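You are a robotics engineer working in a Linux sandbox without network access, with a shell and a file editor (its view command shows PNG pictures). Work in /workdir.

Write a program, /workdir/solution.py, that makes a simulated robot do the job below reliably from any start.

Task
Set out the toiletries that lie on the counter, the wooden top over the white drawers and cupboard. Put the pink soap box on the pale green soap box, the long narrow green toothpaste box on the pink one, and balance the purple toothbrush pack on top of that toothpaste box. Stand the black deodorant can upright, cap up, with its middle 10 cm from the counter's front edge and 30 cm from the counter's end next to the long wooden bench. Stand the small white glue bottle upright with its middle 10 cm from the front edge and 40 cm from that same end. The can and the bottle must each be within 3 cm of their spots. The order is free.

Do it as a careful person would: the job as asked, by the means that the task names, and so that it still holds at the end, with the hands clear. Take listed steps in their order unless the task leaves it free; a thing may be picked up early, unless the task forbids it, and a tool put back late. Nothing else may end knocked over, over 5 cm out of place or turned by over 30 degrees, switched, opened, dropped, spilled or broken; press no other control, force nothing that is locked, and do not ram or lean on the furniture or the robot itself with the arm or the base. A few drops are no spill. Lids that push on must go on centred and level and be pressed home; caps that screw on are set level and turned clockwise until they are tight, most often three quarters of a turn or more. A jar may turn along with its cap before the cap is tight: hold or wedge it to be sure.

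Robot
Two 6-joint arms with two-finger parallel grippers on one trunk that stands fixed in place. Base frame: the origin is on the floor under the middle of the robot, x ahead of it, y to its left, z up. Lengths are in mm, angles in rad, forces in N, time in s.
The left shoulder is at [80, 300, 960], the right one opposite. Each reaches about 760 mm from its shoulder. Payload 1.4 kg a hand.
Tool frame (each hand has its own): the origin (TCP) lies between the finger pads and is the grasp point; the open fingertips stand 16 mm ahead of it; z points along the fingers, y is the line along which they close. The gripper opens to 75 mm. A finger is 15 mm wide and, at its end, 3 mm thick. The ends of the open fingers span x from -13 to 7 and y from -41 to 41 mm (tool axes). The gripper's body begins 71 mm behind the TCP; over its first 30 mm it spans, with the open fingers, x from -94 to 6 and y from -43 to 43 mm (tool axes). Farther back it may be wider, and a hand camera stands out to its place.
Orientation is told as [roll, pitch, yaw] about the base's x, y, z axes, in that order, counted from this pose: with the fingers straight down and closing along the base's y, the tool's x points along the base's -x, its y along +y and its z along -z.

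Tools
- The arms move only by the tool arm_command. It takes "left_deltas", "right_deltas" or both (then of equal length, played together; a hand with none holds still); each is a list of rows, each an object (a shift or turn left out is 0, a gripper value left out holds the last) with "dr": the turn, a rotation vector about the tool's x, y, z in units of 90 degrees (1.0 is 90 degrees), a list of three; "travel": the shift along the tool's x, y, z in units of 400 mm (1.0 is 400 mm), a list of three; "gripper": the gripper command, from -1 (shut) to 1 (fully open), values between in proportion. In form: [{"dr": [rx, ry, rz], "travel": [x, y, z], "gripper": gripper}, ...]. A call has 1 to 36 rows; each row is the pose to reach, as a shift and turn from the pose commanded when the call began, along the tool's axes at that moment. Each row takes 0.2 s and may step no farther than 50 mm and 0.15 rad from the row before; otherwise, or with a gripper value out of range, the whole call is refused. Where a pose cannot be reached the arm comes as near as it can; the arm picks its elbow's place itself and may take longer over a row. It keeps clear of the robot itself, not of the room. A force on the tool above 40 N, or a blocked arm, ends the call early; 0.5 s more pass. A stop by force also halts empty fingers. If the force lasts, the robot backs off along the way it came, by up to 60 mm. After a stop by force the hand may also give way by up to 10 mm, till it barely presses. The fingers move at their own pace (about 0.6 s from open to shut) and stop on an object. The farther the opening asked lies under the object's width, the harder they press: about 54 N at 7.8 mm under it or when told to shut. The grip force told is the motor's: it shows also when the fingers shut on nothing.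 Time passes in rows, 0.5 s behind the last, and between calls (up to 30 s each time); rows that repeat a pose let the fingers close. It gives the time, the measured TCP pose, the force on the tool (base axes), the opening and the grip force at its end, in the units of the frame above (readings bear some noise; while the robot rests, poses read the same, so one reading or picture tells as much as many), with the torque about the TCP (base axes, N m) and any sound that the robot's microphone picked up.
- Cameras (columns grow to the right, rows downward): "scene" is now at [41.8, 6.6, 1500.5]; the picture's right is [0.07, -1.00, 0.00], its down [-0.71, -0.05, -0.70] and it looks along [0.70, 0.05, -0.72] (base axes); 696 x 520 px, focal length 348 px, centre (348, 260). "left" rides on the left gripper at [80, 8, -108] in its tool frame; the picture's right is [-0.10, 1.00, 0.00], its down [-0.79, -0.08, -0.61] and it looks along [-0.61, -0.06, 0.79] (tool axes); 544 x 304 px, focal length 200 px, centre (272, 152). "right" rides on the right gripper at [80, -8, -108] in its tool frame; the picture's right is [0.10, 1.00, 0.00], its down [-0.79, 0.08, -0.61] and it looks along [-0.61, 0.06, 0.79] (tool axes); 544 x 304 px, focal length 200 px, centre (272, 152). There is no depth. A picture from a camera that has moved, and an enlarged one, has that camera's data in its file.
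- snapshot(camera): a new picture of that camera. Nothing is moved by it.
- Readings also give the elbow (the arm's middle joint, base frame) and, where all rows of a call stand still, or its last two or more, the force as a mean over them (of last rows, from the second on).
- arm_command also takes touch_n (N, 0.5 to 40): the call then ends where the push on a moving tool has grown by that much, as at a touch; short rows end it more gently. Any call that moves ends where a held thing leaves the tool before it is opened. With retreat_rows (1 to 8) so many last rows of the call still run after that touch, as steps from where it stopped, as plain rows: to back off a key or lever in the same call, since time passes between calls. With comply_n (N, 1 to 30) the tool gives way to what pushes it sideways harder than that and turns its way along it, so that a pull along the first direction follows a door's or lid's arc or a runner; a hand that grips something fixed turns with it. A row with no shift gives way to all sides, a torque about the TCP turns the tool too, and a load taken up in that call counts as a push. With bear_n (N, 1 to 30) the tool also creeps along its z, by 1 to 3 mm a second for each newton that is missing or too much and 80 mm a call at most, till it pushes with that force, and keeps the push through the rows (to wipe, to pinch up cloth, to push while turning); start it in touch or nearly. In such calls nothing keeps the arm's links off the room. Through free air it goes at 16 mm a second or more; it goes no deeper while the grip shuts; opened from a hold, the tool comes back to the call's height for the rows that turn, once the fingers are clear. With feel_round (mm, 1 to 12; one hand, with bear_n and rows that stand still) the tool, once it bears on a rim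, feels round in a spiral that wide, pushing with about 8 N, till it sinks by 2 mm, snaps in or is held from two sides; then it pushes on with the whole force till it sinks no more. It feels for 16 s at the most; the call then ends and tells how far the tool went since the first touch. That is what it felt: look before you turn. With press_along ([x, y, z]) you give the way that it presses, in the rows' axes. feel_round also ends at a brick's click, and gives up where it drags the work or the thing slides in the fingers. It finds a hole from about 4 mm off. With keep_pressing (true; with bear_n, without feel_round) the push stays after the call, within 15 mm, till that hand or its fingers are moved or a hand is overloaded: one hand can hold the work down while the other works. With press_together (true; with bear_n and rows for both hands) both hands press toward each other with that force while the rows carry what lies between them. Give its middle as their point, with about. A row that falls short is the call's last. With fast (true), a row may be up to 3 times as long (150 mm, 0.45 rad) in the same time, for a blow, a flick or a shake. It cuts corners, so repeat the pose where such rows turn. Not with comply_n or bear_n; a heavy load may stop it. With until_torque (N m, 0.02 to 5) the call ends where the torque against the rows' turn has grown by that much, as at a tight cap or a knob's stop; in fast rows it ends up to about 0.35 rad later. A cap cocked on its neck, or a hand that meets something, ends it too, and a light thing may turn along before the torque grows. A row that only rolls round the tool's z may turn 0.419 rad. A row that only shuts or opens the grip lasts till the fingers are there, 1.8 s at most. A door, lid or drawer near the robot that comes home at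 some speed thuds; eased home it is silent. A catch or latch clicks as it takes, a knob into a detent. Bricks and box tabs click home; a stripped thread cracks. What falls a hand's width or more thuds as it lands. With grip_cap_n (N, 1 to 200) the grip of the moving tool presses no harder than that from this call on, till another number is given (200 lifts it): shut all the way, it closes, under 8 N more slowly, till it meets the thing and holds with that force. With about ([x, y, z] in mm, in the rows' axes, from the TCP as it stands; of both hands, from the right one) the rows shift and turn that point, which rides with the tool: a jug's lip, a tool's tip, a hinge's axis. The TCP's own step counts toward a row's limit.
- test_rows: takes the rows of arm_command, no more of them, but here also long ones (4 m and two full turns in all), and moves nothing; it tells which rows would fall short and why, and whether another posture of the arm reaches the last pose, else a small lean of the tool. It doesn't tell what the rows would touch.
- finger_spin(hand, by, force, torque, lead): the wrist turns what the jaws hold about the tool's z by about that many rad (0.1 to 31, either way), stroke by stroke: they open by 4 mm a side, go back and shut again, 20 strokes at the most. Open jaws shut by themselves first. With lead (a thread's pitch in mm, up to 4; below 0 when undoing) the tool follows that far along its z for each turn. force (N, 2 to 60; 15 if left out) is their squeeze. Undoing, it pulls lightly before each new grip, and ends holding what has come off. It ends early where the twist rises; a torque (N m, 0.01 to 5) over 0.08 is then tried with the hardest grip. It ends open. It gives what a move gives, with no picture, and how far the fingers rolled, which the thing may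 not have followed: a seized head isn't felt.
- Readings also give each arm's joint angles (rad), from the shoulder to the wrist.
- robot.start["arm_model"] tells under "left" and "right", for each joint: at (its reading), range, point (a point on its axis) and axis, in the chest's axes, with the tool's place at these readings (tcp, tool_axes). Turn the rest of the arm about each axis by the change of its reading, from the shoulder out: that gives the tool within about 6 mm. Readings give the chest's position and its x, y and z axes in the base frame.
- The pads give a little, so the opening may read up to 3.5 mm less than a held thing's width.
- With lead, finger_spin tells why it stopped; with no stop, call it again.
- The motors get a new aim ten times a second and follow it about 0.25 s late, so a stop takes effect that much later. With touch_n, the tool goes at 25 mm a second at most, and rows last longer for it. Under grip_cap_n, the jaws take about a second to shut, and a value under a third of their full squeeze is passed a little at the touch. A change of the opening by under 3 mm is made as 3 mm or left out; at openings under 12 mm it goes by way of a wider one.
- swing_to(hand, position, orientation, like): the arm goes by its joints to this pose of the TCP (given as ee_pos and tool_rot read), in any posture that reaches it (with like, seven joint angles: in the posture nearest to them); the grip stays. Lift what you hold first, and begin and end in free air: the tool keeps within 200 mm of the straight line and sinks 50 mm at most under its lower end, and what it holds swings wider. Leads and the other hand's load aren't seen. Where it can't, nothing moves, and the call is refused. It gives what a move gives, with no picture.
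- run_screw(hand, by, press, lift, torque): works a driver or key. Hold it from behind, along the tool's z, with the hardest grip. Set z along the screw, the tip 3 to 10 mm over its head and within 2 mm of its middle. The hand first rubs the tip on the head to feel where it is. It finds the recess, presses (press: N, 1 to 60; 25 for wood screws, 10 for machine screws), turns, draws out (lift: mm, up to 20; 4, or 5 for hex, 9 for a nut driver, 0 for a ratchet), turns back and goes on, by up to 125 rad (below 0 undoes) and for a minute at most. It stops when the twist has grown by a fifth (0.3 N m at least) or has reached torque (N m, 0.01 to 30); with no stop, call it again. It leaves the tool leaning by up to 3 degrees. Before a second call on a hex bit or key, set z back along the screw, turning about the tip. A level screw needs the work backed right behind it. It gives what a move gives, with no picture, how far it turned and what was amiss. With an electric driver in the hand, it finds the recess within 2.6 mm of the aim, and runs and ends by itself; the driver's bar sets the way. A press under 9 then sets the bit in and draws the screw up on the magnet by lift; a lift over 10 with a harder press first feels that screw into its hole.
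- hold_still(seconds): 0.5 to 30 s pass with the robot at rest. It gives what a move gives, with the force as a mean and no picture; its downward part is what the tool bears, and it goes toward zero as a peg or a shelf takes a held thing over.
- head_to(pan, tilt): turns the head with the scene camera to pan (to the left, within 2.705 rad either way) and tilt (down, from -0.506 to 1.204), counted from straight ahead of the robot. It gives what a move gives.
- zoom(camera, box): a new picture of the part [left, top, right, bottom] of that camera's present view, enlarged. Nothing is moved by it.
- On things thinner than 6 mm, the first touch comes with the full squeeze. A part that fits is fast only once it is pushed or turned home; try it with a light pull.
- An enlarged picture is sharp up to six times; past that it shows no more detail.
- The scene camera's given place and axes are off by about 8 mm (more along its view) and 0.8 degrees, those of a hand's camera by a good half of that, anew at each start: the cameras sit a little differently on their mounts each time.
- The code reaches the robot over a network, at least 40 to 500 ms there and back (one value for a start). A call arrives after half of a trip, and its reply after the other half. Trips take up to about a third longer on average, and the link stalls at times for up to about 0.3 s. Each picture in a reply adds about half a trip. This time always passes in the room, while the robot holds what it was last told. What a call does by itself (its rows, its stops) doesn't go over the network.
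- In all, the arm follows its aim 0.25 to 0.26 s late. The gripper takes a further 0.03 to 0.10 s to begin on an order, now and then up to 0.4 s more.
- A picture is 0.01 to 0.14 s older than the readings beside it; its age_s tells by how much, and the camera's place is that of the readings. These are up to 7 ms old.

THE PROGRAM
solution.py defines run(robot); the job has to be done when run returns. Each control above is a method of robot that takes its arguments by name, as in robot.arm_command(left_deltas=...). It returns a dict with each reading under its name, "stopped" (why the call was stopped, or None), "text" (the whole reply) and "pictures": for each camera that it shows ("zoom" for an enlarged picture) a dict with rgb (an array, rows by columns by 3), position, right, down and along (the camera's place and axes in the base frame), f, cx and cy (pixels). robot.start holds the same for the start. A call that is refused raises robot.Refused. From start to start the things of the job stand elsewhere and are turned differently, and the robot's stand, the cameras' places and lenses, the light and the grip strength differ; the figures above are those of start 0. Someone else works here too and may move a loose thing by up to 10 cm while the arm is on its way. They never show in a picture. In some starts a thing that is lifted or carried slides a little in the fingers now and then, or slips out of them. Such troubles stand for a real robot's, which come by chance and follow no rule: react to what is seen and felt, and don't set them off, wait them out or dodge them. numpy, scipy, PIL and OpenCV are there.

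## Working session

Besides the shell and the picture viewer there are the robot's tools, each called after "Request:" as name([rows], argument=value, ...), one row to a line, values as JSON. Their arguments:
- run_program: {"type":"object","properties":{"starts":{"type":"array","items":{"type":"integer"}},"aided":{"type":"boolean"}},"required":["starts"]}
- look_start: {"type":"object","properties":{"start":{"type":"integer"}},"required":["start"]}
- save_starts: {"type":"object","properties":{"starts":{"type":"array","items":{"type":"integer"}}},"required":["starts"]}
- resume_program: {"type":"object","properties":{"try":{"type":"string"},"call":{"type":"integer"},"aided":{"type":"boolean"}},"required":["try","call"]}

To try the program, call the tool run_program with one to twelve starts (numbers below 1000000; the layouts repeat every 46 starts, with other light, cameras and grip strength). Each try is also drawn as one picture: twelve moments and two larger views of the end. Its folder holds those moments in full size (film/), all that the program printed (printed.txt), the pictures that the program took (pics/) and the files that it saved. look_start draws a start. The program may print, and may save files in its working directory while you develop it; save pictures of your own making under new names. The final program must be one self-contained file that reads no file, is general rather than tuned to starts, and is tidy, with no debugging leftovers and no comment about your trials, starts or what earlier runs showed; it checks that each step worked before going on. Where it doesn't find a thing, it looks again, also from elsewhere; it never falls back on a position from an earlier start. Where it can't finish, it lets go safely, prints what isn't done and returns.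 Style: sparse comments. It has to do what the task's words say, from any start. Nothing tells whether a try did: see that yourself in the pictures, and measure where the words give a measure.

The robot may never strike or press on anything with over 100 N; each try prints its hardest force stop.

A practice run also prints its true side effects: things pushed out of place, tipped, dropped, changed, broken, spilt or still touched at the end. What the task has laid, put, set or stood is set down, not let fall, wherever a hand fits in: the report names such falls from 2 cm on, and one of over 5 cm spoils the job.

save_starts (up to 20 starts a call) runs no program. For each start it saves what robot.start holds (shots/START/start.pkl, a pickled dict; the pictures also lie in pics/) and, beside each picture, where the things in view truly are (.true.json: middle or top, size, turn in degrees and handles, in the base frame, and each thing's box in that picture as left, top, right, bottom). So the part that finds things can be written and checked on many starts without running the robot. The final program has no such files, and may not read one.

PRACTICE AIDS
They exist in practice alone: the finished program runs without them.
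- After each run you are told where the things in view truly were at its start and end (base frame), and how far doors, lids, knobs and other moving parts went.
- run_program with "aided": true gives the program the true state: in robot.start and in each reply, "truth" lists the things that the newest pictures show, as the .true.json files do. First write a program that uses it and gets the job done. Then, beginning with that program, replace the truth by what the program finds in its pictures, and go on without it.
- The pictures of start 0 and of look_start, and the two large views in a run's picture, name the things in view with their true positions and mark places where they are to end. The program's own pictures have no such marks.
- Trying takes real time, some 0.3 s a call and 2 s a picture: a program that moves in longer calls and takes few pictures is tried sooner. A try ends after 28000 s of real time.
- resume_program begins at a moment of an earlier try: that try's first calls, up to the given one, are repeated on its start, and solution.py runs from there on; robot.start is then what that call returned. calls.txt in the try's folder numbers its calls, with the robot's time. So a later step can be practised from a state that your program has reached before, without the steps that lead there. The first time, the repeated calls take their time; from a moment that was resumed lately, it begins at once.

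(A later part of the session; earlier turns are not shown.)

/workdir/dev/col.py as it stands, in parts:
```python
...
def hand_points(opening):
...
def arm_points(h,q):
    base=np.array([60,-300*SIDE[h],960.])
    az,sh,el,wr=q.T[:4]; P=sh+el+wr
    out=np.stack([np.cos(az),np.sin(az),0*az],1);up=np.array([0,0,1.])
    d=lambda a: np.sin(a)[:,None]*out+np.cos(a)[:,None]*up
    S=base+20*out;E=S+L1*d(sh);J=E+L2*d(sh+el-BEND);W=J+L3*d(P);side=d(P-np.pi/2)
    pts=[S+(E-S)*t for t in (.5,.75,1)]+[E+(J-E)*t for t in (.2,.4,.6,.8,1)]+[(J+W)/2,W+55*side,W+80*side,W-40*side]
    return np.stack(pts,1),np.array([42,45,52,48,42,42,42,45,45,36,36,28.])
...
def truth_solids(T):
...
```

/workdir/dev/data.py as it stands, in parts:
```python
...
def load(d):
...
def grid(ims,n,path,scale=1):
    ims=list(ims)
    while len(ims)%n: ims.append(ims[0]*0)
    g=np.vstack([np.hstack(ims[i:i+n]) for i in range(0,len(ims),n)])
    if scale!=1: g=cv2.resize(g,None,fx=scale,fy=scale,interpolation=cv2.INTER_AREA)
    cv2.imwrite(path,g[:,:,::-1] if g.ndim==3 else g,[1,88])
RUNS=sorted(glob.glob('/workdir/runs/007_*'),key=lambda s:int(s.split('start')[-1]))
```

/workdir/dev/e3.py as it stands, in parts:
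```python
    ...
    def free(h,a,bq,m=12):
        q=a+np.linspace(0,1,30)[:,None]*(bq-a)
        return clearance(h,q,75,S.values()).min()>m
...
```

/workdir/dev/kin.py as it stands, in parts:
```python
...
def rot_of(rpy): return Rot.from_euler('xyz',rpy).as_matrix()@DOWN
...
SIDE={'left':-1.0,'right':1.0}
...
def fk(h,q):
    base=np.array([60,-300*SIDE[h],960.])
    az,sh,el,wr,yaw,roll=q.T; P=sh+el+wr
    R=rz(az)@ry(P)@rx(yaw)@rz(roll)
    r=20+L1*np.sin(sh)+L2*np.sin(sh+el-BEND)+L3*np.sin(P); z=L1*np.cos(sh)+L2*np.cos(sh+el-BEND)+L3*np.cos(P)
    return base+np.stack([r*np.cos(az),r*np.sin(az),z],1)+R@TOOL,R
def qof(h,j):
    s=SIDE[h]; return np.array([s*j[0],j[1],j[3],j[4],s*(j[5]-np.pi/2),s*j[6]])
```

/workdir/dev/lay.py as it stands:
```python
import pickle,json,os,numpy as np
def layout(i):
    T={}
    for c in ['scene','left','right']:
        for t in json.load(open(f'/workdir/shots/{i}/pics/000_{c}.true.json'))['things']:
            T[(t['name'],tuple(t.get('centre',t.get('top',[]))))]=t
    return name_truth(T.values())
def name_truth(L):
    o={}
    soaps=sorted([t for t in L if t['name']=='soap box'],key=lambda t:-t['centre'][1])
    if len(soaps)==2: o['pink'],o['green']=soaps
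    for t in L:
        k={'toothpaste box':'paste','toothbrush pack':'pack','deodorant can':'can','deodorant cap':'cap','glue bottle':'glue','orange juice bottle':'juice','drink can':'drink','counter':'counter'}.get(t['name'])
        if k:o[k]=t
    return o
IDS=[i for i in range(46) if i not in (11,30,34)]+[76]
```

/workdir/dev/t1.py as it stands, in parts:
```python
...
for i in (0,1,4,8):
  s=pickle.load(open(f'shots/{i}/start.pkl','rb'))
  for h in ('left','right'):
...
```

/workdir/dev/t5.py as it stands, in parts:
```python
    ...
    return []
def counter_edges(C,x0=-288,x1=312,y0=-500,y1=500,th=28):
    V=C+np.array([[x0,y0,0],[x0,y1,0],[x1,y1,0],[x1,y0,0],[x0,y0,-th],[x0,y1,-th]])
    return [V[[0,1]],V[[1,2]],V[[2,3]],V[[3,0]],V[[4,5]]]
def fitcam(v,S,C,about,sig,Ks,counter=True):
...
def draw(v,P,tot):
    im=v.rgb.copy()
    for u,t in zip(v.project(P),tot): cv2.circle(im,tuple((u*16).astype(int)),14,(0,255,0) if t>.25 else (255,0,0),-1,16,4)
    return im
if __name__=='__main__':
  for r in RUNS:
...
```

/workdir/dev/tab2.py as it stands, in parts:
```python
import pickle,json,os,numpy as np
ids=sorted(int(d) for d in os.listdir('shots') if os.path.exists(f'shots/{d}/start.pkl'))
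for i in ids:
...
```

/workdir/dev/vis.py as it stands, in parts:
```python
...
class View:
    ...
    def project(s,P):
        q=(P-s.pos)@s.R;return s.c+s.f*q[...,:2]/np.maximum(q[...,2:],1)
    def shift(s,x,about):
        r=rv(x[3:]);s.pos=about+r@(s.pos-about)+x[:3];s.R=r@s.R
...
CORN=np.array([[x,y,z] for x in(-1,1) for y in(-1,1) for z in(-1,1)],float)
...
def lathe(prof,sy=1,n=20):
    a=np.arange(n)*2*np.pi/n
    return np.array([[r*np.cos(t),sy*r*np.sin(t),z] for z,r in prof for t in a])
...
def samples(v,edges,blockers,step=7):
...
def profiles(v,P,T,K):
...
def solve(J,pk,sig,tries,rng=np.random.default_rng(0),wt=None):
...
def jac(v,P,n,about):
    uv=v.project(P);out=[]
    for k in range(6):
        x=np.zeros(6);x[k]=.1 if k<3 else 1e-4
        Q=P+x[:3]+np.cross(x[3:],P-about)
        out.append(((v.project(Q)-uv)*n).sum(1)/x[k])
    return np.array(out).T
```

```bash
cd /workdir; sed -i 's/x0=-288,x1=312,y0=-500,y1=500,th=28/x0=-281,x1=327,y0=-501,y1=509,th=25.5/' dev/t5.py; cat > dev/t7.py <<'E'
import sys;sys.path.insert(0,'dev')
from t5 import *
ims=[]
for r in RUNS:
    D=load(r);S=truth_solids(D['T']);C=np.array(D['T']['counter']['top'],float)
    for h,k,pic,st,sz in D['hand']:
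        v=View(pic);p=np.array(st[h+'_ee_pos']);R=rot_of(st[h+'_tool_rot'])
        H=hand_points(75)[:,:3];v.free[:]=1
        for part in (H[(H[:,1]>30)&(H[:,2]>-63)],H[(H[:,1]<-30)&(H[:,2]>-63)],H[(H[:,2]<-50)&(H[:,2]>-85)]):
            cv2.fillConvexPoly(v.free,cv2.convexHull(v.project(p+part@R.T).astype('i')),0)
        v.free=cv2.erode(v.free,np.ones((15,15),'u1'))
        dp,dr,P,tot,cov=fitcam(v,S,C,p,np.array([6,6,6,.05,.05,.05]),[(36,4000),(8,300),(4,0)])
        q=qof(h,st[h+'_joint angles'])
        print(r[-7:],h[0],f'{k:5}',dp,dr,'tool',R.T@dp,R.T@dr,(tot>.25).mean().round(2),len(P),'q',np.degrees(q).astype(int))
        ims.append(draw(v,P,tot))
grid(ims[:12],3,'dev/a.jpg')
E
python3 dev/t7.py
```

```text
_start0 l can   [-0.6  1.4  1.5] [-1.1  1.6 -0.3] tool [-1.5  0.5 -1.4] [-1.5  1.1  0.4] 0.82 102 q [  1  18  76  83  -3 -88]
_start0 l glue  [ 2.6 -0.1 -1.3] [-0.1  1.4 -0.8] tool [-0.4  1.7  2.3] [ 1.4  0.9 -0.2] 0.95 184 q [-5 21 79 42 25 32]
_start0 l pink  [ 3.5  8.1 -3.1] [ 0.6  2.  -0.3] tool [-5.8  5.   5.5] [-1.4  1.4  0.9] 0.91 253 q [-38  28  64  81 -18 -68]
_start0 r pink  [-3.5 -2.1 -5.7] [-2.4 -0.7  1.3] tool [ 7.  -0.  -0.4] [ 0.2  0.3 -2.8] 0.9 280 q [ 57   9 110   6  26  15]
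_start0 r green [-5.4 -0.6 -0.6] [-1.2 -0.9  1.6] tool [ 3.4  3.5 -2.5] [-0.1  0.3 -2.2] 0.95 227 q [ 27 -12 112  35 -14 -12]
_start0 r paste [-5.4  2.5  1. ] [-0.9 -0.4  1.6] tool [ 2.2  3.3 -4.5] [-0.7 -0.3 -1.8] 0.94 214 q [ -8 -24 137  16 -14 -10]
_start0 r pack  [-1.7  2.  -1.7] [-0.4  1.2  1.2] tool [ 2.9  0.4 -1. ] [-0.3  0.5 -1.6] 0.93 177 q [24 56 31 66 47 54]
_start1 l can   [-1.6 -3.   3.6] [-0.2  3.6  1.6] tool [ 3.5  1.4 -3.2] [-3.3  0.  -2.1] 0.83 100 q [  8  26  67  81   9 -82]
_start1 l glue  [-3.3 -0.5 -5.3] [0.1 2.6 1.4] tool [5.9 1.2 1.7] [-1.9  2.3 -0.4] 1.0 60 q [-13  23  74  44 -19 -30]
_start1 l pink  [-0.3  9.4 -3.8] [1.6 1.7 1.5] tool [-0.9  8.7  5. ] [-2.7  0.8  0. ] 0.9 288 q [-41  28  69  65 -31 -61]
_start1 r pink  [  4.7  -0.1 -11.9] [-2.4  0.4  0.4] tool [ 2.2 -3.2 12.2] [ 1.6  1.5 -1.2] 0.94 246 q [41 41 46 62  3 14]
_start1 r green [ 5.5 -1.4 -8.6] [-2.   1.2  0.3] tool [ 0.4 -0.3 10.3] [ 1.6  0.7 -1.6] 0.97 224 q [31 22 66 63 23 39]
_start1 r paste [ 2.4 -5.6 -2.3] [-0.3  2.  -0.1] tool [-2.5  0.2  6. ] [ 1.5  0.4 -1.3] 0.95 150 q [15 29 69 73 46 80]
_start1 r pack  [ 6.7 -1.9 -7.4] [-1.3  1.8  0.3] tool [2.  1.4 9.9] [ 0.9  1.  -1.8] 0.87 140 q [12 54 40 38 31 24]
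_start2 l glue  [ 3.  11.7 -5.2] [ 2.7  0.9 -1.2] tool [ 7.3 10.9 -1.4] [0.  2.5 1.8] 0.96 190 q [-13  44  49  35  22  16]
_start2 l pink  [-4.8 10.6 -2. ] [ 4.3  1.2 -2.2] tool [ 3.4 11.3 -0.4] [-2.1  0.5  4.5] 0.75 372 q [-45  45  42  66 -31 -49]
_start2 r pink  [  4.7  -8.3 -12.5] [-1.1  3.1  2. ] tool [ 3.1 -8.1 13.1] [-0.5  3.1 -2.2] 0.91 376 q [35 40 47 68 14 22]
_start2 r green [  4.7  -8.9 -12.4] [-1.1  3.7  2.2] tool [ 4.9 -5.5 14.2] [-0.2  2.8 -3.5] 0.97 257 q [32 19 80 47 42 44]
_start2 r paste [ 5.9  0.3 -7.2] [1.1 1.6 2.2] tool [-0.9 -2.5  8.9] [-2.5  1.2 -0.9] 0.92 325 q [ -4  29  66  56 -17 -21]
_start2 r pack  [  8.2  -7.7 -10.4] [-0.4  3.   2.3] tool [ 3.2 -7.7 12.8] [-1.4  3.1 -1.7] 0.94 202 q [ 6 47 54 24  5  6]
_start4 l glue  [ 1.8  0.9 12.8] [ 1.2  0.9 -3.5] tool [-11.7  -0.3  -5.7] [ 2.  -0.   3.2] 0.75 68 q [ -9  52  34  47 -35 -29]
_start4 l pink  [ 4.1 -2.5  0.7] [ 1.8 -3.2 -1.5] tool [ 2.2 -4.3  0.7] [ 2.  -1.9  2.9] 0.95 132 q [ -19   57   26   83   25 -107]
_start4 r pink  [ 2.2  5.5 -8.5] [-1.6  1.4  0.1] tool [ 2.  -1.  10.1] [-1.   1.8  0.7] 0.83 170 q [ 20  42  51  59 -37 -52]
_start4 r green [ 9.3 -7.3 -8.8] [-1.8  1.9  0.4] tool [ 0.  -4.9 13.9] [ 1.1  1.5 -2. ] 0.96 231 q [29 27 69 41 31 30]
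_start8 l can   [-0.6 -1.9 11.4] [-1.6 -0.5  1.9] tool [  2.2  -0.3 -11.3] [ 0.6  1.4 -2.1] 0.81 101 q [  3  27  63  83   1 -85]
_start8 l glue  [-0.1  0.4  0.6] [-2.  -0.7  1.4] tool [-0.4  0.5 -0.5] [ 0.5 -0.3 -2.5] 1.0 35 q [-2 24 77 35 -9 -4]
_start8 l pink  [-1.4 13.9  3.4] [-0.5  1.1  1.5] tool [  5.2  -2.3 -13.2] [-0.6 -0.5 -1.8] 0.77 240 q [-24  40  60  52  49  57]
_start8 r pink  [ 0.5 -1.5 -5.1] [-0.6  1.2  1. ] tool [ 4.2 -0.7  3.2] [-1.6  0.8 -0.1] 0.74 190 q [ 20  37  55  68 -33 -58]
_start8 r green [ 1.1 -1.8 -5.9] [-0.9  2.4  1.3] tool [ 0.1 -1.3  6.1] [ 1.5  1.6 -1.8] 0.9 311 q [16 16 69 79 12 46]
_start8 r paste [-0.8  3.6 -5.2] [-0.   1.1  1.3] tool [-0.4  1.8  6.1] [-1.6  0.1 -0.6] 0.89 241 q [  6  27  66  72 -26 -69]
_start8 r pack  [ 3.4 -1.3 -8.7] [-1.2  1.8  1.1] tool [ 3.1 -2.2  8.6] [-0.5  2.1 -1.1] 0.86 160 q [ 12  48  41  55  -5 -12]
start13 l can   [3.9 3.3 8.8] [ 2.  -2.4  2.6] tool [ 1.1  4.6 -9. ] [-2.9  2.2 -1.8] 0.83 160 q [-10  15  80  77  12  78]
start13 l glue  [0.1 2.  7.1] [-0.8 -3.4  2.9] tool [-6.   1.8 -3.8] [-0.7 -2.5 -3.8] 0.84 43 q [-12  12  95  33 -31 -31]
start13 l pink  [-3.9  3.2  6.8] [-1.2 -2.3  3. ] tool [ 0.2  1.3 -8.3] [-1.4 -2.7 -2.5] 0.93 291 q [-33   9  96  39  -4 -11]
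start13 r pink  [-2.3 -3.8 -1.2] [-1.6 -0.9 -0.3] tool [ 1.4 -4.4  0.2] [ 1.1 -1.4 -0.6] 0.89 279 q [54 49 35 80 37 69]
start13 r green [-3.4 -3.4  0.9] [-1.4  0.1 -0.5] tool [ 2.3 -3.6 -2.3] [ 1.5 -0.1 -0.1] 0.96 268 q [27  3 86 66 13 30]
start13 r paste [3.5 1.9 6.4] [-0.5  1.4 -0.6] tool [-0.  -4.2 -6.3] [-1.5  0.6  0.1] 0.83 132 q [ 11  33  61  81  17 -80]
start13 r pack  [-4.   2.5  3.1] [-0.8  0.6 -0.8] tool [ 1.1  0.1 -5.5] [ 1.3  0.  -0.2] 0.9 189 q [23 42 54 51 34 46]
start15 l can   [ 5.4 -6.4  5.8] [-1.2  0.2 -0.5] tool [ 6.9 -5.9 -4.6] [-0.2  1.2  0.3] 0.8 106 q [  6  26  68  80   5 -83]
start15 l glue  [-4.1 -2.6 -0.9] [-0.4  0.2 -1.1] tool [ 3.2 -3.6 -1.1] [1.  0.1 0.6] 0.98 132 q [-11  30  61  52   3   3]
start15 l pink  [-3.8 -6.6 -4.8] [ 0.6  0.3 -1.8] tool [ 5.4 -7.2  0.9] [1.2 0.4 1.5] 0.84 281 q [-39   3 115   8 -21 -16]
start15 r pink  [ 4.  -1.1 -3.5] [ 0.3 -2.3 -2. ] tool [0.6 0.2 5.4] [ 1.2 -2.   1.9] 0.94 244 q [56 43 54 60 53 60]
start15 r green [ 2.  -0.2 -4.2] [ 0.1 -1.1 -2.6] tool [1.6 0.  4.4] [ 1.6 -1.1  2. ] 0.94 225 q [38  1 96 46 31 36]
start15 r paste [ 1.3 -1.2 -4.1] [-0.8 -0.5 -2.8] tool [ 0.2 -0.2  4.5] [ 1.5 -0.9  2.4] 0.94 188 q [12 21 76 64 18 45]
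start15 r pack  [ 1.1  7.7 -7.4] [ 0.6  2.  -2.7] tool [2.5 4.8 9.3] [1.2 1.1 3. ] 0.93 168 q [  9  45  59  25 -28 -23]
start18 l glue  [ -5.5   8.4 -11.5] [0.3 2.3 0.6] tool [15.   2.8 -0.9] [ 0.2  2.1 -1.2] 0.92 195 q [-18  45  50  30  13  13]
start18 l pink  [-6.1  7.9 -9.3] [1.4 1.2 0.5] tool [12.6  5.2  0.9] [-0.9  1.6  0.3] 0.87 278 q [-45  52  33  52 -18 -18]
start18 r pink  [  6.5  -8.3 -11.1] [-1.3  2.5 -0.8] tool [ 1.5 -5.4 14.2] [ 2.   1.8 -0.9] 0.87 322 q [32 26 77 44 34 43]
start18 r green [  1.7   5.1 -10.4] [ 1.1  4.7 -0.8] tool [ 4.6  1.7 10.6] [-2.3  1.8  3.9] 0.9 231 q [ -2  22  74  50 -39 -46]
```

View /workdir/dev/a.jpg

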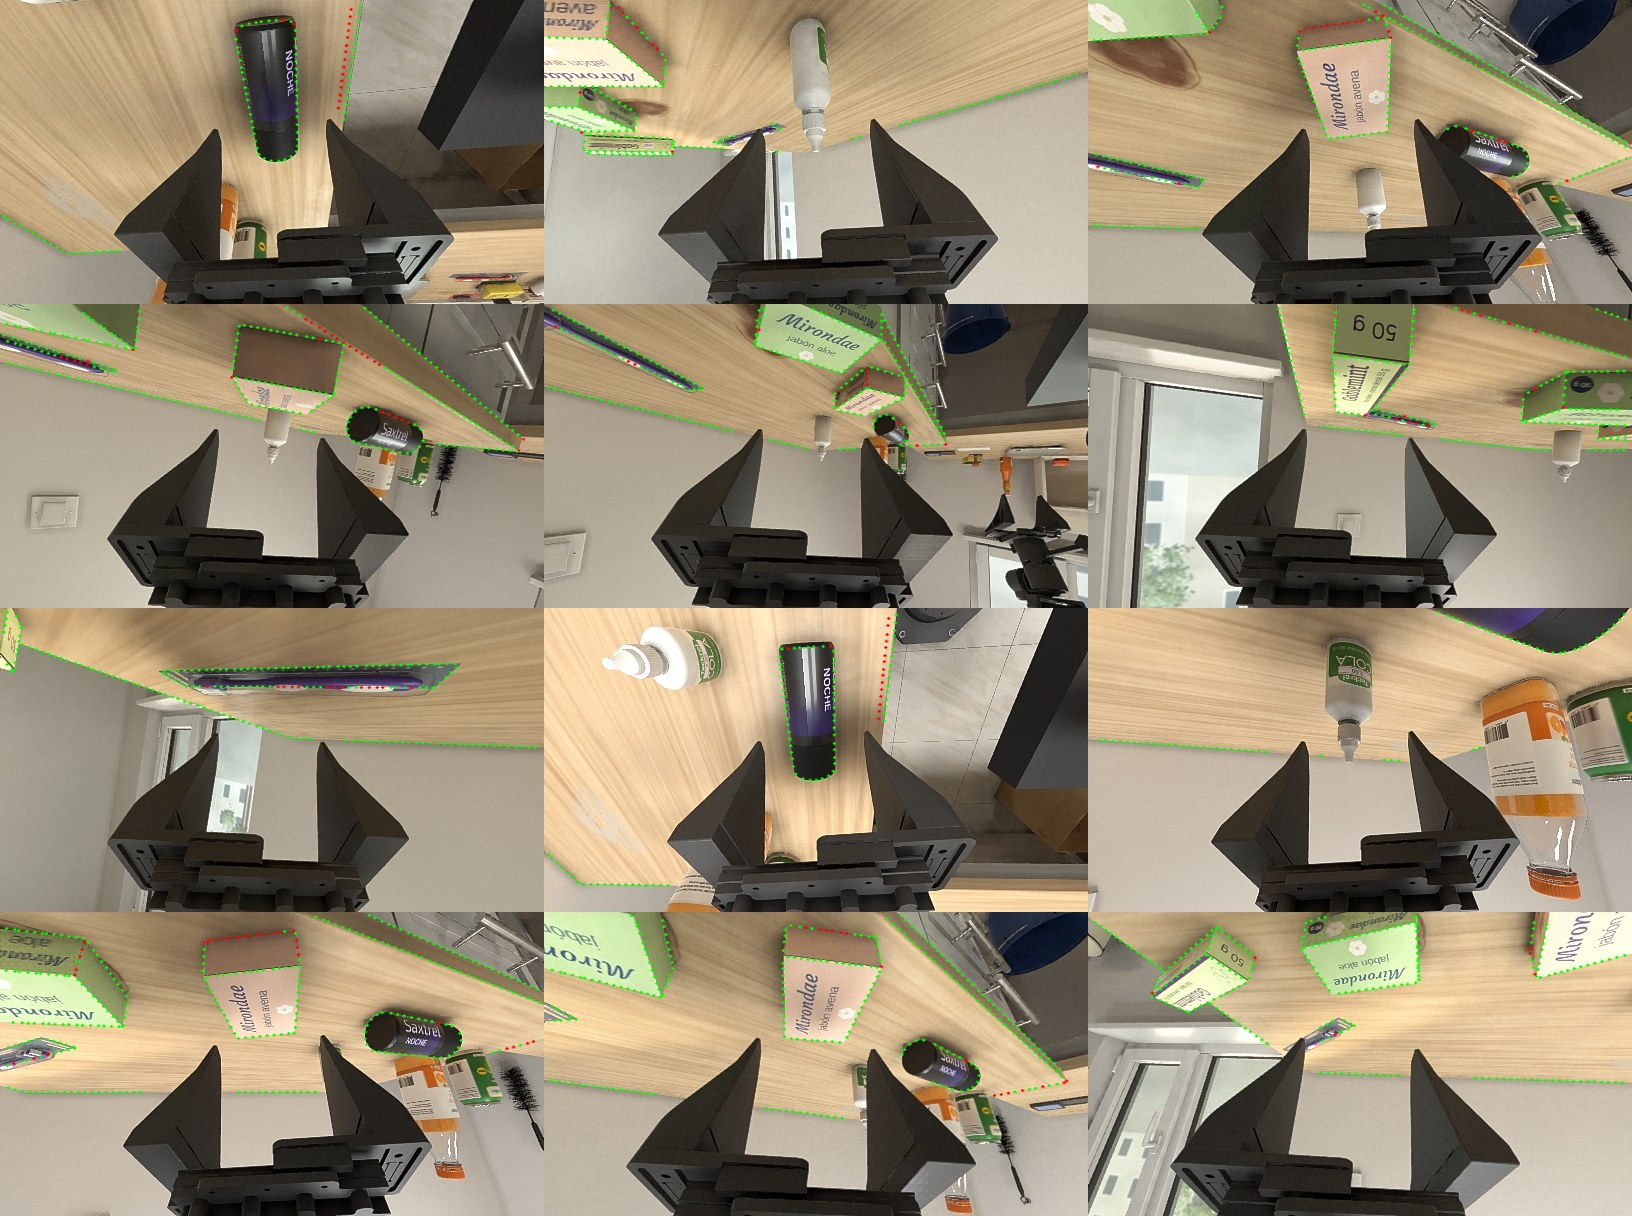

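```bash
cd /workdir; cat > dev/t8.py <<'E'
import sys;sys.path.insert(0,'dev')
from t5 import *
ims=[]
for r in RUNS[:4]:
    D=load(r)
    for h,full,z,st in D['tips']:
        v=View(z);p=np.array(st[h+'_ee_pos']);R=rot_of(st[h+'_tool_rot'])
        im=(255*(v.rgb/255.)**.6).astype('u1')
        for s in(-1,1):
            L=np.array([[7,s*37.5,-30],[7,s*37.5,16],[-2,s*37.5,16],[-38,s*37.5,-20]])
            cv2.polylines(im,[v.project(p+L@R.T).astype('i')],False,(255,0,0))
            L=np.array([[7,s*37.5,16],[7,s*40.5,16],[7,s*55,-20]])
            cv2.polylines(im,[v.project(p+L@R.T).astype('i')],False,(0,255,0))
        ims.append(im)
grid(ims[:6],3,'dev/a.jpg')
E
python3 dev/t8.py
```

```text
(no output)
```

View /workdir/dev/a.jpg

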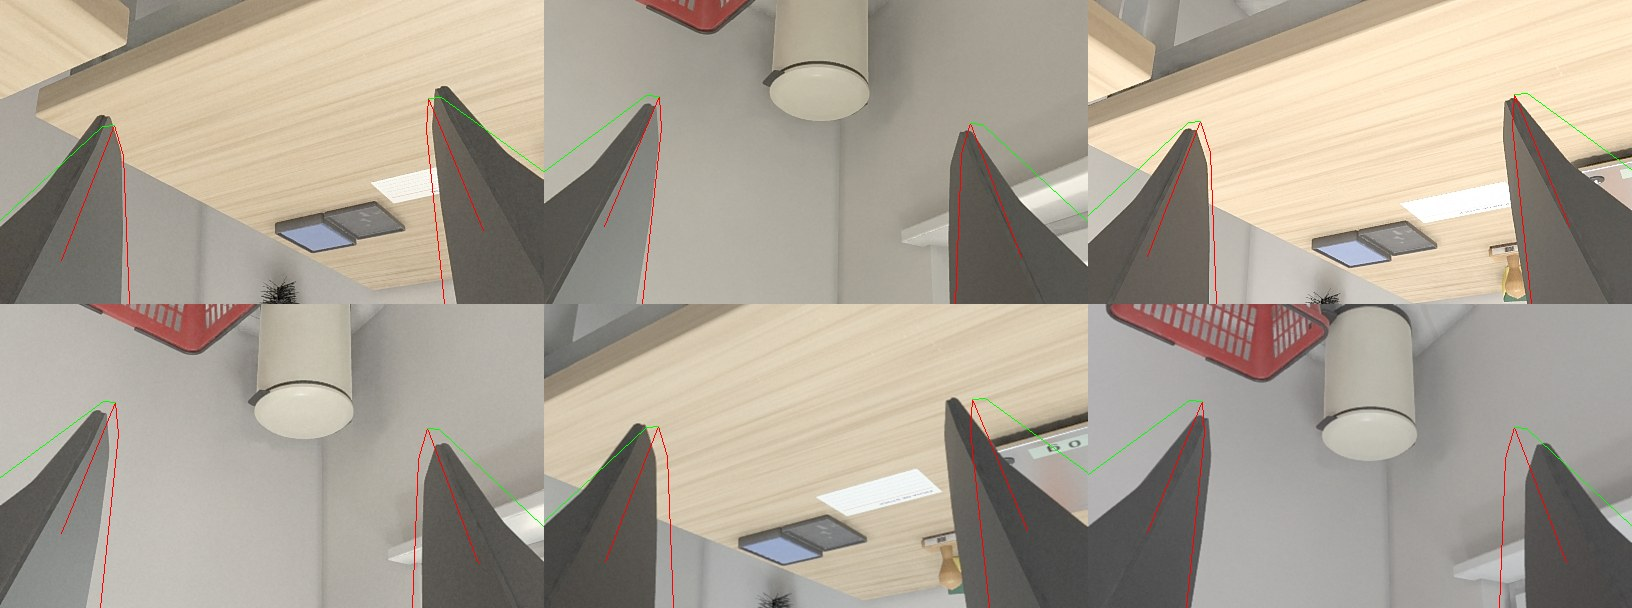

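```bash
cd /workdir; cat > dev/t9.py <<'E'
import sys;sys.path.insert(0,'dev')
from t5 import *
V=np.array([[-45,2.5,-27],[-20,1,-2],[-2,0,15.5],[6.5,0,15.5],[6.5,2.5,15.5],[7,9.5,0],[7,14,-11],[7,21,-20],[7,28,-28]],float)
def fe(V,g=37.5):
    out=[]
    for s in(-1,1):
        W=(V+[0,g,0])*[1,s,1];out+=list(np.stack([W[:-1],W[1:]],1))
    return out
cams=[]
for r in RUNS:
    D=load(r)
    for h,full,z,st in D['tips']:
        p=np.array(st[h+'_ee_pos']);R=rot_of(st[h+'_tool_rot']);vs=[]
        for pic in(full,z):
            v=View(pic);v.pos=(v.pos-p)@R;v.R=R.T@v.R;vs.append(v)
        cams.append((h,vs,vs[0].pos.copy(),vs[0].R.copy()))
sig=np.array([3,3,3,.006,.006,.006])
for it in range(6):
    rows=[];rhs=[];X=[];ims=[]
    for ci,(h,vs,p0,R0) in enumerate(cams):
        if it==0:
            v=vs[0];P,T=samples(v,fe(V),[],4);uv,n,pk=profiles(v,P,T,16)
            dx,tot,cov=solve(-jac(v,P,n,v.pos),pk,sig,1500)
            for v in vs: v.shift(dx,v.pos.copy())
        x=np.r_[vs[0].pos-p0,Rot.from_matrix(vs[0].R@R0.T).as_rotvec()];X.append(x)
        A=np.zeros((6,len(V)*2+6*len(cams)));o=len(V)*2+6*ci;A[:,o:o+6]=np.diag(1/sig);rows.append(A);rhs.append(-x/sig)
        for v in vs:
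            for j,e in enumerate(fe(V)):
                P,T=samples(v,[e],[],3)
                if not len(P):continue
                s=-1 if j<len(V)-1 else 1;j%=len(V)-1
                uv,n,pk=profiles(v,P,T,7);J=jac(v,P,n,v.pos);d=np.arange(-7,8)
                w=pk*np.exp(-.5*(d/(4-it*.5))**2);t=w.sum(1);ee=(w*d).sum(1)/(t+1e-9)
                a=np.linalg.norm(P-e[0],axis=1)/np.linalg.norm(e[1]-e[0])
                A=np.zeros((len(P),len(V)*2+6*len(cams)));A[:,o:o+6]=-J
                for jj,ww in((j,1-a),(j+1,a)): A[:,2*jj]=J[:,1]*s*ww;A[:,2*jj+1]=J[:,2]*ww
                W=np.sqrt(t/(t+.3));rows.append(A*W[:,None]);rhs.append(ee*W)
    A=np.zeros((len(V)*2,len(V)*2+6*len(cams)));A[:,:len(V)*2]=np.diag(np.tile([1,3.],len(V)));A[4,4]=A[6,6]=A[7,7]=100;rows.append(A);rhs.append(np.zeros(len(A)))
    dx=np.linalg.lstsq(np.vstack(rows),np.concatenate(rhs),rcond=None)[0]
    V[:,1:]+=dx[:len(V)*2].reshape(-1,2)
    for ci,(h,vs,p0,R0) in enumerate(cams):
        for v in vs: v.shift(dx[len(V)*2+6*ci:][:6],v.pos.copy())
    print(np.std(np.concatenate(rhs)))
print(V.round(1).tolist());X=np.array(X)*[1,1,1,57.3,57.3,57.3];print(X[::2].mean(0),X[1::2].mean(0),X.std(0))
print(X)
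for h,vs,_,_ in cams[:2]:
  for v in vs:
    P,T=samples(v,fe(V),[],4);ims.append(draw(v,P,P[:,0]*0+1))
grid(ims,2,'dev/a.jpg')
E
python3 dev/t9.py
```

```text
1.3768783510238947
1.0795953563562861
0.8684781472742791
0.6631912019669628
0.4934519283808015
0.366699317610945
[[-45.0, 2.8, -27.2], [-20.0, 0.5, -1.2], [-2.0, -0.0, 15.4], [6.5, 0.0, 15.5], [6.5, 0.9, 15.4], [7.0, 4.8, 8.8], [7.0, 8.0, -10.3], [7.0, 13.2, -22.7], [7.0, 16.0, -29.3]]
[ 2.5  0.3 -2.4  0.   0.2 -0.1] [ 0.4 -0.3  3.9  0.  -0.   0.1] [3.1 3.1 4.9 0.2 0.3 0.3]
[[-4.2 -0.3  1.4  0.2  0.3 -0.1]
 [ 3.7  1.2 -3.2 -0.2  0.1  0.2]
 [ 2.1  1.4 -2.8 -0.4  0.4  0.1]
 [-1.6  1.   7.3  0.4  0.1 -0.2]
 [ 2.6  4.9 -7.   0.1  0.3 -0.5]
 [-0.9 -2.9  7.2 -0.   0.1  0.2]
 [ 1.2 -5.2  1.2  0.1  0.2  0.4]
 [-3.2 -1.2  8.4 -0.1  0.1  0.2]
 [ 4.6  1.1 -6.4  0.   0.4 -0.2]
 [ 0.1  1.8  4.4  0.1  0.   0.1]
 [ 2.6  6.  -2.8 -0.1  0.3 -0.4]
 [ 1.7 -2.7 -3.4 -0.2 -0.   0.4]
 [ 2.6 -6.4  0.7 -0.1  0.3  0.3]
 [ 3.1  0.5  6.1  0.2 -0.5  0. ]
 [ 8.9  0.5 -3.6  0.2 -0.5 -0. ]
 [-0.   0.1  4.6  0.1 -0.2 -0.1]]
```

View /workdir/dev/a.jpg

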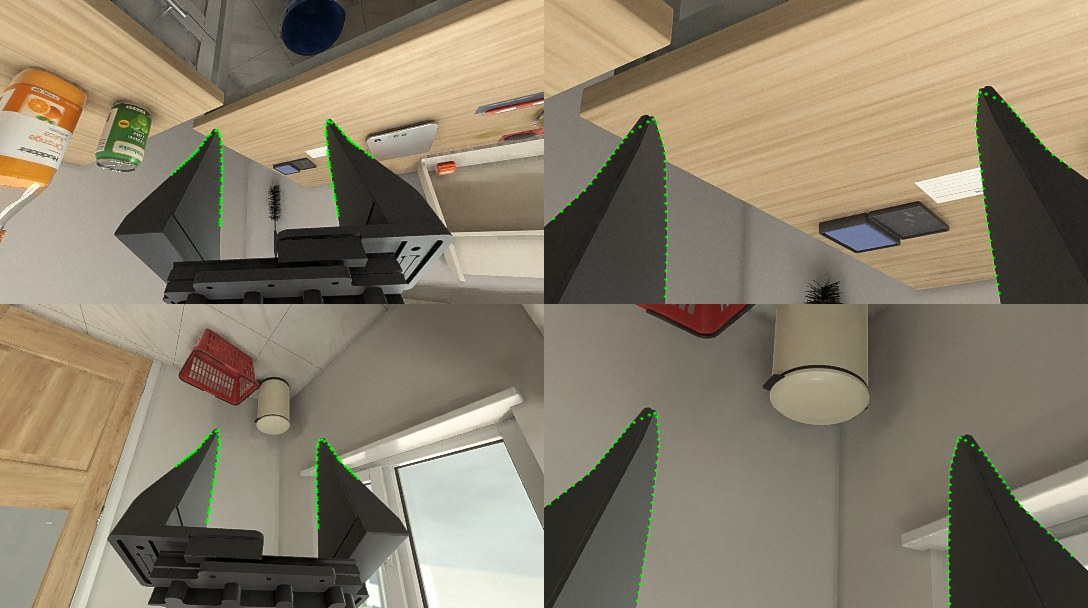

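```bash
cd /workdir; sed -i 's/^V=np.array.*/V=np.array([[-45,2.8,-27],[-20,.5,-1.5],[-2,0,15.2],[6.5,0.3,15.8],[6.8,2.3,15.5],[7,4.8,6],[7,7,-5],[7,10,-16],[7,16,-29.3]],float)/; s/range(6):/range(10):/; s/(4-it\*.5)/max(1.5,4-it*.5)/; s/A\[4,4\]=A\[6,6\]=A\[7,7\]=100/A[4,4]=A[7,7]=100/; s/for h,vs,_,_ in cams\[:2\]/for h,vs,_,_ in cams[4:6]/; s/sig=np.array(\[3,3,3/sig=np.array([4,4,4/' dev/t9.py; python3 dev/t9.py; cat > dev/t10.py <<'E'
import sys;sys.path.insert(0,'dev')
from t5 import *
for r in RUNS:
    D=load(r);o=[]
    for h,full,z,st in D['tips']:
        p=np.array(st[h+'_ee_pos']);R=rot_of(st[h+'_tool_rot'])
        v=View(z);v.pos=(v.pos-p)@R;v.R=R.T@v.R
        L=v.lab[...,0];m=(L<.5*(np.median(L[150:250,200:340])+np.median(L[280:,:60]))).astype('u1')
        n,lab=cv2.connectedComponents(m);tips=[]
        for u in(40,500):
            ys,xs=np.nonzero(lab==lab[300,u]);k=ys<ys.min()+4;tips.append([xs[k].mean(),ys.min()])
        nom=v.project(np.array([[6.5,-39,15.8],[6.5,39,15.8]]));tips=np.array(tips)
        o+=[(tips-nom).mean(0)*145/v.f,[143*(np.linalg.norm(np.diff(tips,axis=0))/np.linalg.norm(np.diff(nom,axis=0))-1)]]
    print(np.concatenate(o))
E
python3 dev/t10.py
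```

```text
0.7600622444811429
0.3750009499424263
0.3147154584934138
0.2693673808406762
0.2378623006511547
0.21983598901992943
0.21659450064900815
0.21556473526366504
0.21483196665355628
0.21449262122488102
[[-45.0, 3.1, -27.8], [-20.0, 0.9, -1.2], [-2.0, -0.0, 13.8], [6.5, 0.9, 15.8], [6.8, 3.8, 15.6], [7.0, 5.4, 6.0], [7.0, 7.5, -6.3], [7.0, 8.7, -12.0], [7.0, 15.9, -29.3]]
[ 3.5  0.3 -3.6  0.   0.  -0.1] [ 1.  -0.3  2.4  0.   0.   0.1] [3.  3.2 4.9 0.2 0.1 0.3]
[[-3.1 -0.3  0.3  0.2 -0.  -0.2]
 [ 4.4  1.1 -4.7 -0.2  0.2  0.1]
 [ 3.4  1.6 -3.9 -0.3  0.   0.1]
 [-0.8  0.7  6.   0.4  0.  -0.3]
 [ 3.6  5.1 -8.2  0.1  0.1 -0.4]
 [-0.6 -2.8  5.5 -0.   0.3  0.3]
 [ 2.3 -5.5  0.2  0.1 -0.   0.2]
 [-2.3 -1.1  7.1 -0.1 -0.   0.3]
 [ 5.6  1.2 -7.7  0.1  0.2 -0.2]
 [ 0.9  1.7  3.1  0.1 -0.1  0.1]
 [ 3.5  6.3 -4.  -0.   0.1 -0.4]
 [ 2.2 -2.8 -5.  -0.2  0.1  0.4]
 [ 3.7 -6.4 -0.4 -0.2  0.   0.3]
 [ 3.2  0.5  4.3  0.2 -0.   0. ]
 [ 9.1  0.4 -5.3  0.3 -0.1 -0.2]
 [ 0.7  0.   3.2  0.1 -0.2 -0.1]]
[ 0.2 -3.2  6.4 -0.5  1.   2.9]
[-1.8  0.6 -1.3 -0.3  2.1  9.6]
[-4.9 -1.1 -5.3  3.3  3.1  8.6]
[14.6  0.2 33.2  1.3  1.2 11.6]
[-0.7  0.9 -5.6 -1.6  1.4  6.2]
[-6.4  1.2 -1.9  2.5 -0.9 -1.9]
[ 6.9  2.   2.2 -0.5  4.3  5.4]
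[10.1  1.3 28.9 -0.1  1.1  6.1]
```

Request:
save_starts(starts=[48,49,50,51,52,53,54,55,56,58,59,60,61,62,63,64,65,66,67,68])

```text
shots/48: start.pkl, pics/000_scene.true.json, pics/000_right.true.json, pics/000_left.true.json
shots/49: start.pkl, pics/000_scene.true.json, pics/000_right.true.json, pics/000_left.true.json
shots/50: start.pkl, pics/000_scene.true.json, pics/000_right.true.json, pics/000_left.true.json
shots/51: start.pkl, pics/000_scene.true.json, pics/000_right.true.json, pics/000_left.true.json
shots/52: start.pkl, pics/000_scene.true.json, pics/000_right.true.json, pics/000_left.true.json
shots/53: start.pkl, pics/000_scene.true.json, pics/000_right.true.json, pics/000_left.true.json
shots/54: start.pkl, pics/000_scene.true.json, pics/000_right.true.json, pics/000_left.true.json
shots/55: start.pkl, pics/000_scene.true.json, pics/000_right.true.json, pics/000_left.true.json
shots/56: start.pkl, pics/000_scene.true.json, pics/000_right.true.json, pics/000_left.true.json
shots/58: start.pkl, pics/000_scene.true.json, pics/000_right.true.json, pics/000_left.true.json
shots/59: start.pkl, pics/000_scene.true.json, pics/000_right.true.json, pics/000_left.true.json
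shots/60: start.pkl, pics/000_scene.true.json, pics/000_right.true.json, pics/000_left.true.json
shots/61: start.pkl, pics/000_scene.true.json, pics/000_right.true.json, pics/000_left.true.json
shots/62: start.pkl, pics/000_scene.true.json, pics/000_right.true.json, pics/000_left.true.json
shots/63: start.pkl, pics/000_scene.true.json, pics/000_right.true.json, pics/000_left.true.json
shots/64: start.pkl, pics/000_scene.true.json, pics/000_right.true.json, pics/000_left.true.json
shots/65: start.pkl, pics/000_scene.true.json, pics/000_right.true.json, pics/000_left.true.json
shots/66: start.pkl, pics/000_scene.true.json, pics/000_right.true.json, pics/000_left.true.json
shots/67: start.pkl, pics/000_scene.true.json, pics/000_right.true.json, pics/000_left.true.json
shots/68: start.pkl, pics/000_scene.true.json, pics/000_right.true.json, pics/000_left.true.json
```

```bash
cd /workdir; cat > dev/t11.py <<'E'
import sys;sys.path.insert(0,'dev')
from t5 import *
from lay import layout
def cases():
    for r in RUNS:
        D=load(r);yield r[-7:],D['full'],D['T'],None
    for i in sorted(int(d) for d in os.listdir('shots') if os.path.exists(f'shots/{d}/start.pkl')):
        s=pickle.load(open(f'shots/{i}/start.pkl','rb'));T=layout(i)
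        if 'counter' not in T:
            x,y,_=T['can']['centre'];T['counter']={'top':[x+198,y-148,900]}
        yield i,s['pictures']['scene'],T,s
if __name__=='__main__':
  out={};tiles=[]
  for name,pic,T,s in cases():
    S=truth_solids(T);C=np.array(T['counter']['top'],float);v=View(pic)
    if s:
        for h in SIDE:
            q=qof(h,s[h+'_joint angles'])[None];p,R=fk(h,q);H=hand_points(75);A,ra=arm_points(h,q)
            P=np.r_[p+H[:,:3]@R[0].T,A[0]];r=np.r_[H[:,3],ra]+22
            for u,d,rr in zip(v.project(P),(P-v.pos)@v.R[:,2],r): cv2.circle(v.free,tuple(u.astype(int)),int(rr*v.f/d),0,-1)
    fitcam(v,S,C,v.pos.copy(),np.array([8,8,8,.01,.01,.01]),[(12,1500),(4,0)])
    lg=np.log(v.rgb.astype('f')+6);F=np.dstack([lg[...,0]-lg[...,1],lg[...,1]-lg[...,2],lg[...,1]])
    def pix(V):
        m=np.zeros_like(v.free);cv2.fillConvexPoly(m,cv2.convexHull(v.project(V).round().astype('i')),1);m=cv2.erode(m,np.ones((3,3),'u1'))&v.free
        return F[m>0]
    W=pix(C+CORN*[270,490,0]);w=np.median(W,0)
    out.setdefault('wood',[]).append(pix(C+[150,0,0]+CORN*[130,480,0])-w)
    for k in('pink','green','paste','pack','can','glue','juice','drink'):
        if k in S:
            c,R,half,rd=S[k]
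            V=c+(lathe([(-half[2],half[0]*.7),(half[2]*(.3 if k in('glue','juice') else 1),half[0]*.7)]) if rd else CORN*half*([1,1,0] if k=='pack' else 1)-([0,0,6] if k=='pack' else np.zeros(3)))@R.T
            out.setdefault(k,[]).append(pix(V)-w)
    out.setdefault('w',[]).append(w)
  pickle.dump(out,open('dev/colours.pkl','wb'))
  np.set_printoptions(precision=2)
  w=np.array(out.pop('w'));print('wood abs',w.min(0),w.max(0))
  for k,L in out.items():
    M=np.array([np.median(x,0) for x in L if len(x)>60]);print(k,len(M),M.min(0),np.median(M,0),M.max(0))
    X=np.concatenate([x[np.random.randint(0,len(x),600)] for x in L if len(x)>60])
    row=[]
    for a,b,ra,rb in((0,1,(-.8,.6),(-1,.8)),(0,2,(-.8,.6),(-2,.7))):
        H=np.histogram2d(X[:,b],X[:,a],(180,140),(rb,ra))[0][::-1];im=cv2.applyColorMap((255*np.log1p(H)/np.log1p(H.max())).astype('u1'),cv2.COLORMAP_INFERNO)[...,::-1]
        im=cv2.resize(im,None,fx=2,fy=1.5,interpolation=0);im[:,160]=120;im[int(270*rb[1]/(rb[1]-rb[0]))]=120
        for t in np.arange(-.8,.6,.2): im[-6:,int(round((t+.8)*200))]=255
        cv2.putText(im,k+(' b' if b==1 else ' L'),(2,14),0,.5,(255,255,255));row.append(im)
    tiles.append(np.hstack(row))
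  grid(tiles,3,'dev/a.jpg')
E
python3 dev/t11.py
```

```text
wood abs [0.09 0.16 4.93] [0.23 0.3  5.41]
wood 74 [-0.    0.   -0.03] [ 0.    0.   -0.01] [0.01 0.01 0.01]
pink 74 [-0.18 -0.23  0.15] [-0.06 -0.14  0.28] [-0.02 -0.12  0.32]
green 74 [-0.27 -0.11  0.15] [-0.24  0.02  0.31] [-0.13  0.05  0.46]
paste 62 [-0.21 -0.17 -0.13] [-0.14  0.    0.09] [-0.07  0.07  0.42]
pack 74 [-0.17 -0.39 -0.61] [-0.12 -0.31 -0.51] [-0.07 -0.27 -0.4 ]
can 68 [-0.12 -0.37 -1.37] [-0.1  -0.26 -0.94] [ 0.01 -0.07 -0.66]
glue 68 [-0.16 -0.18 -0.18] [-0.12 -0.14  0.  ] [-0.08 -0.11  0.09]
juice 61 [ 0.03  0.26 -0.13] [ 0.2   0.55 -0.06] [0.27 0.69 0.01]
drink 61 [-0.17 -0.24 -0.36] [-0.13 -0.17 -0.19] [-0.11  0.14  0.37]
```

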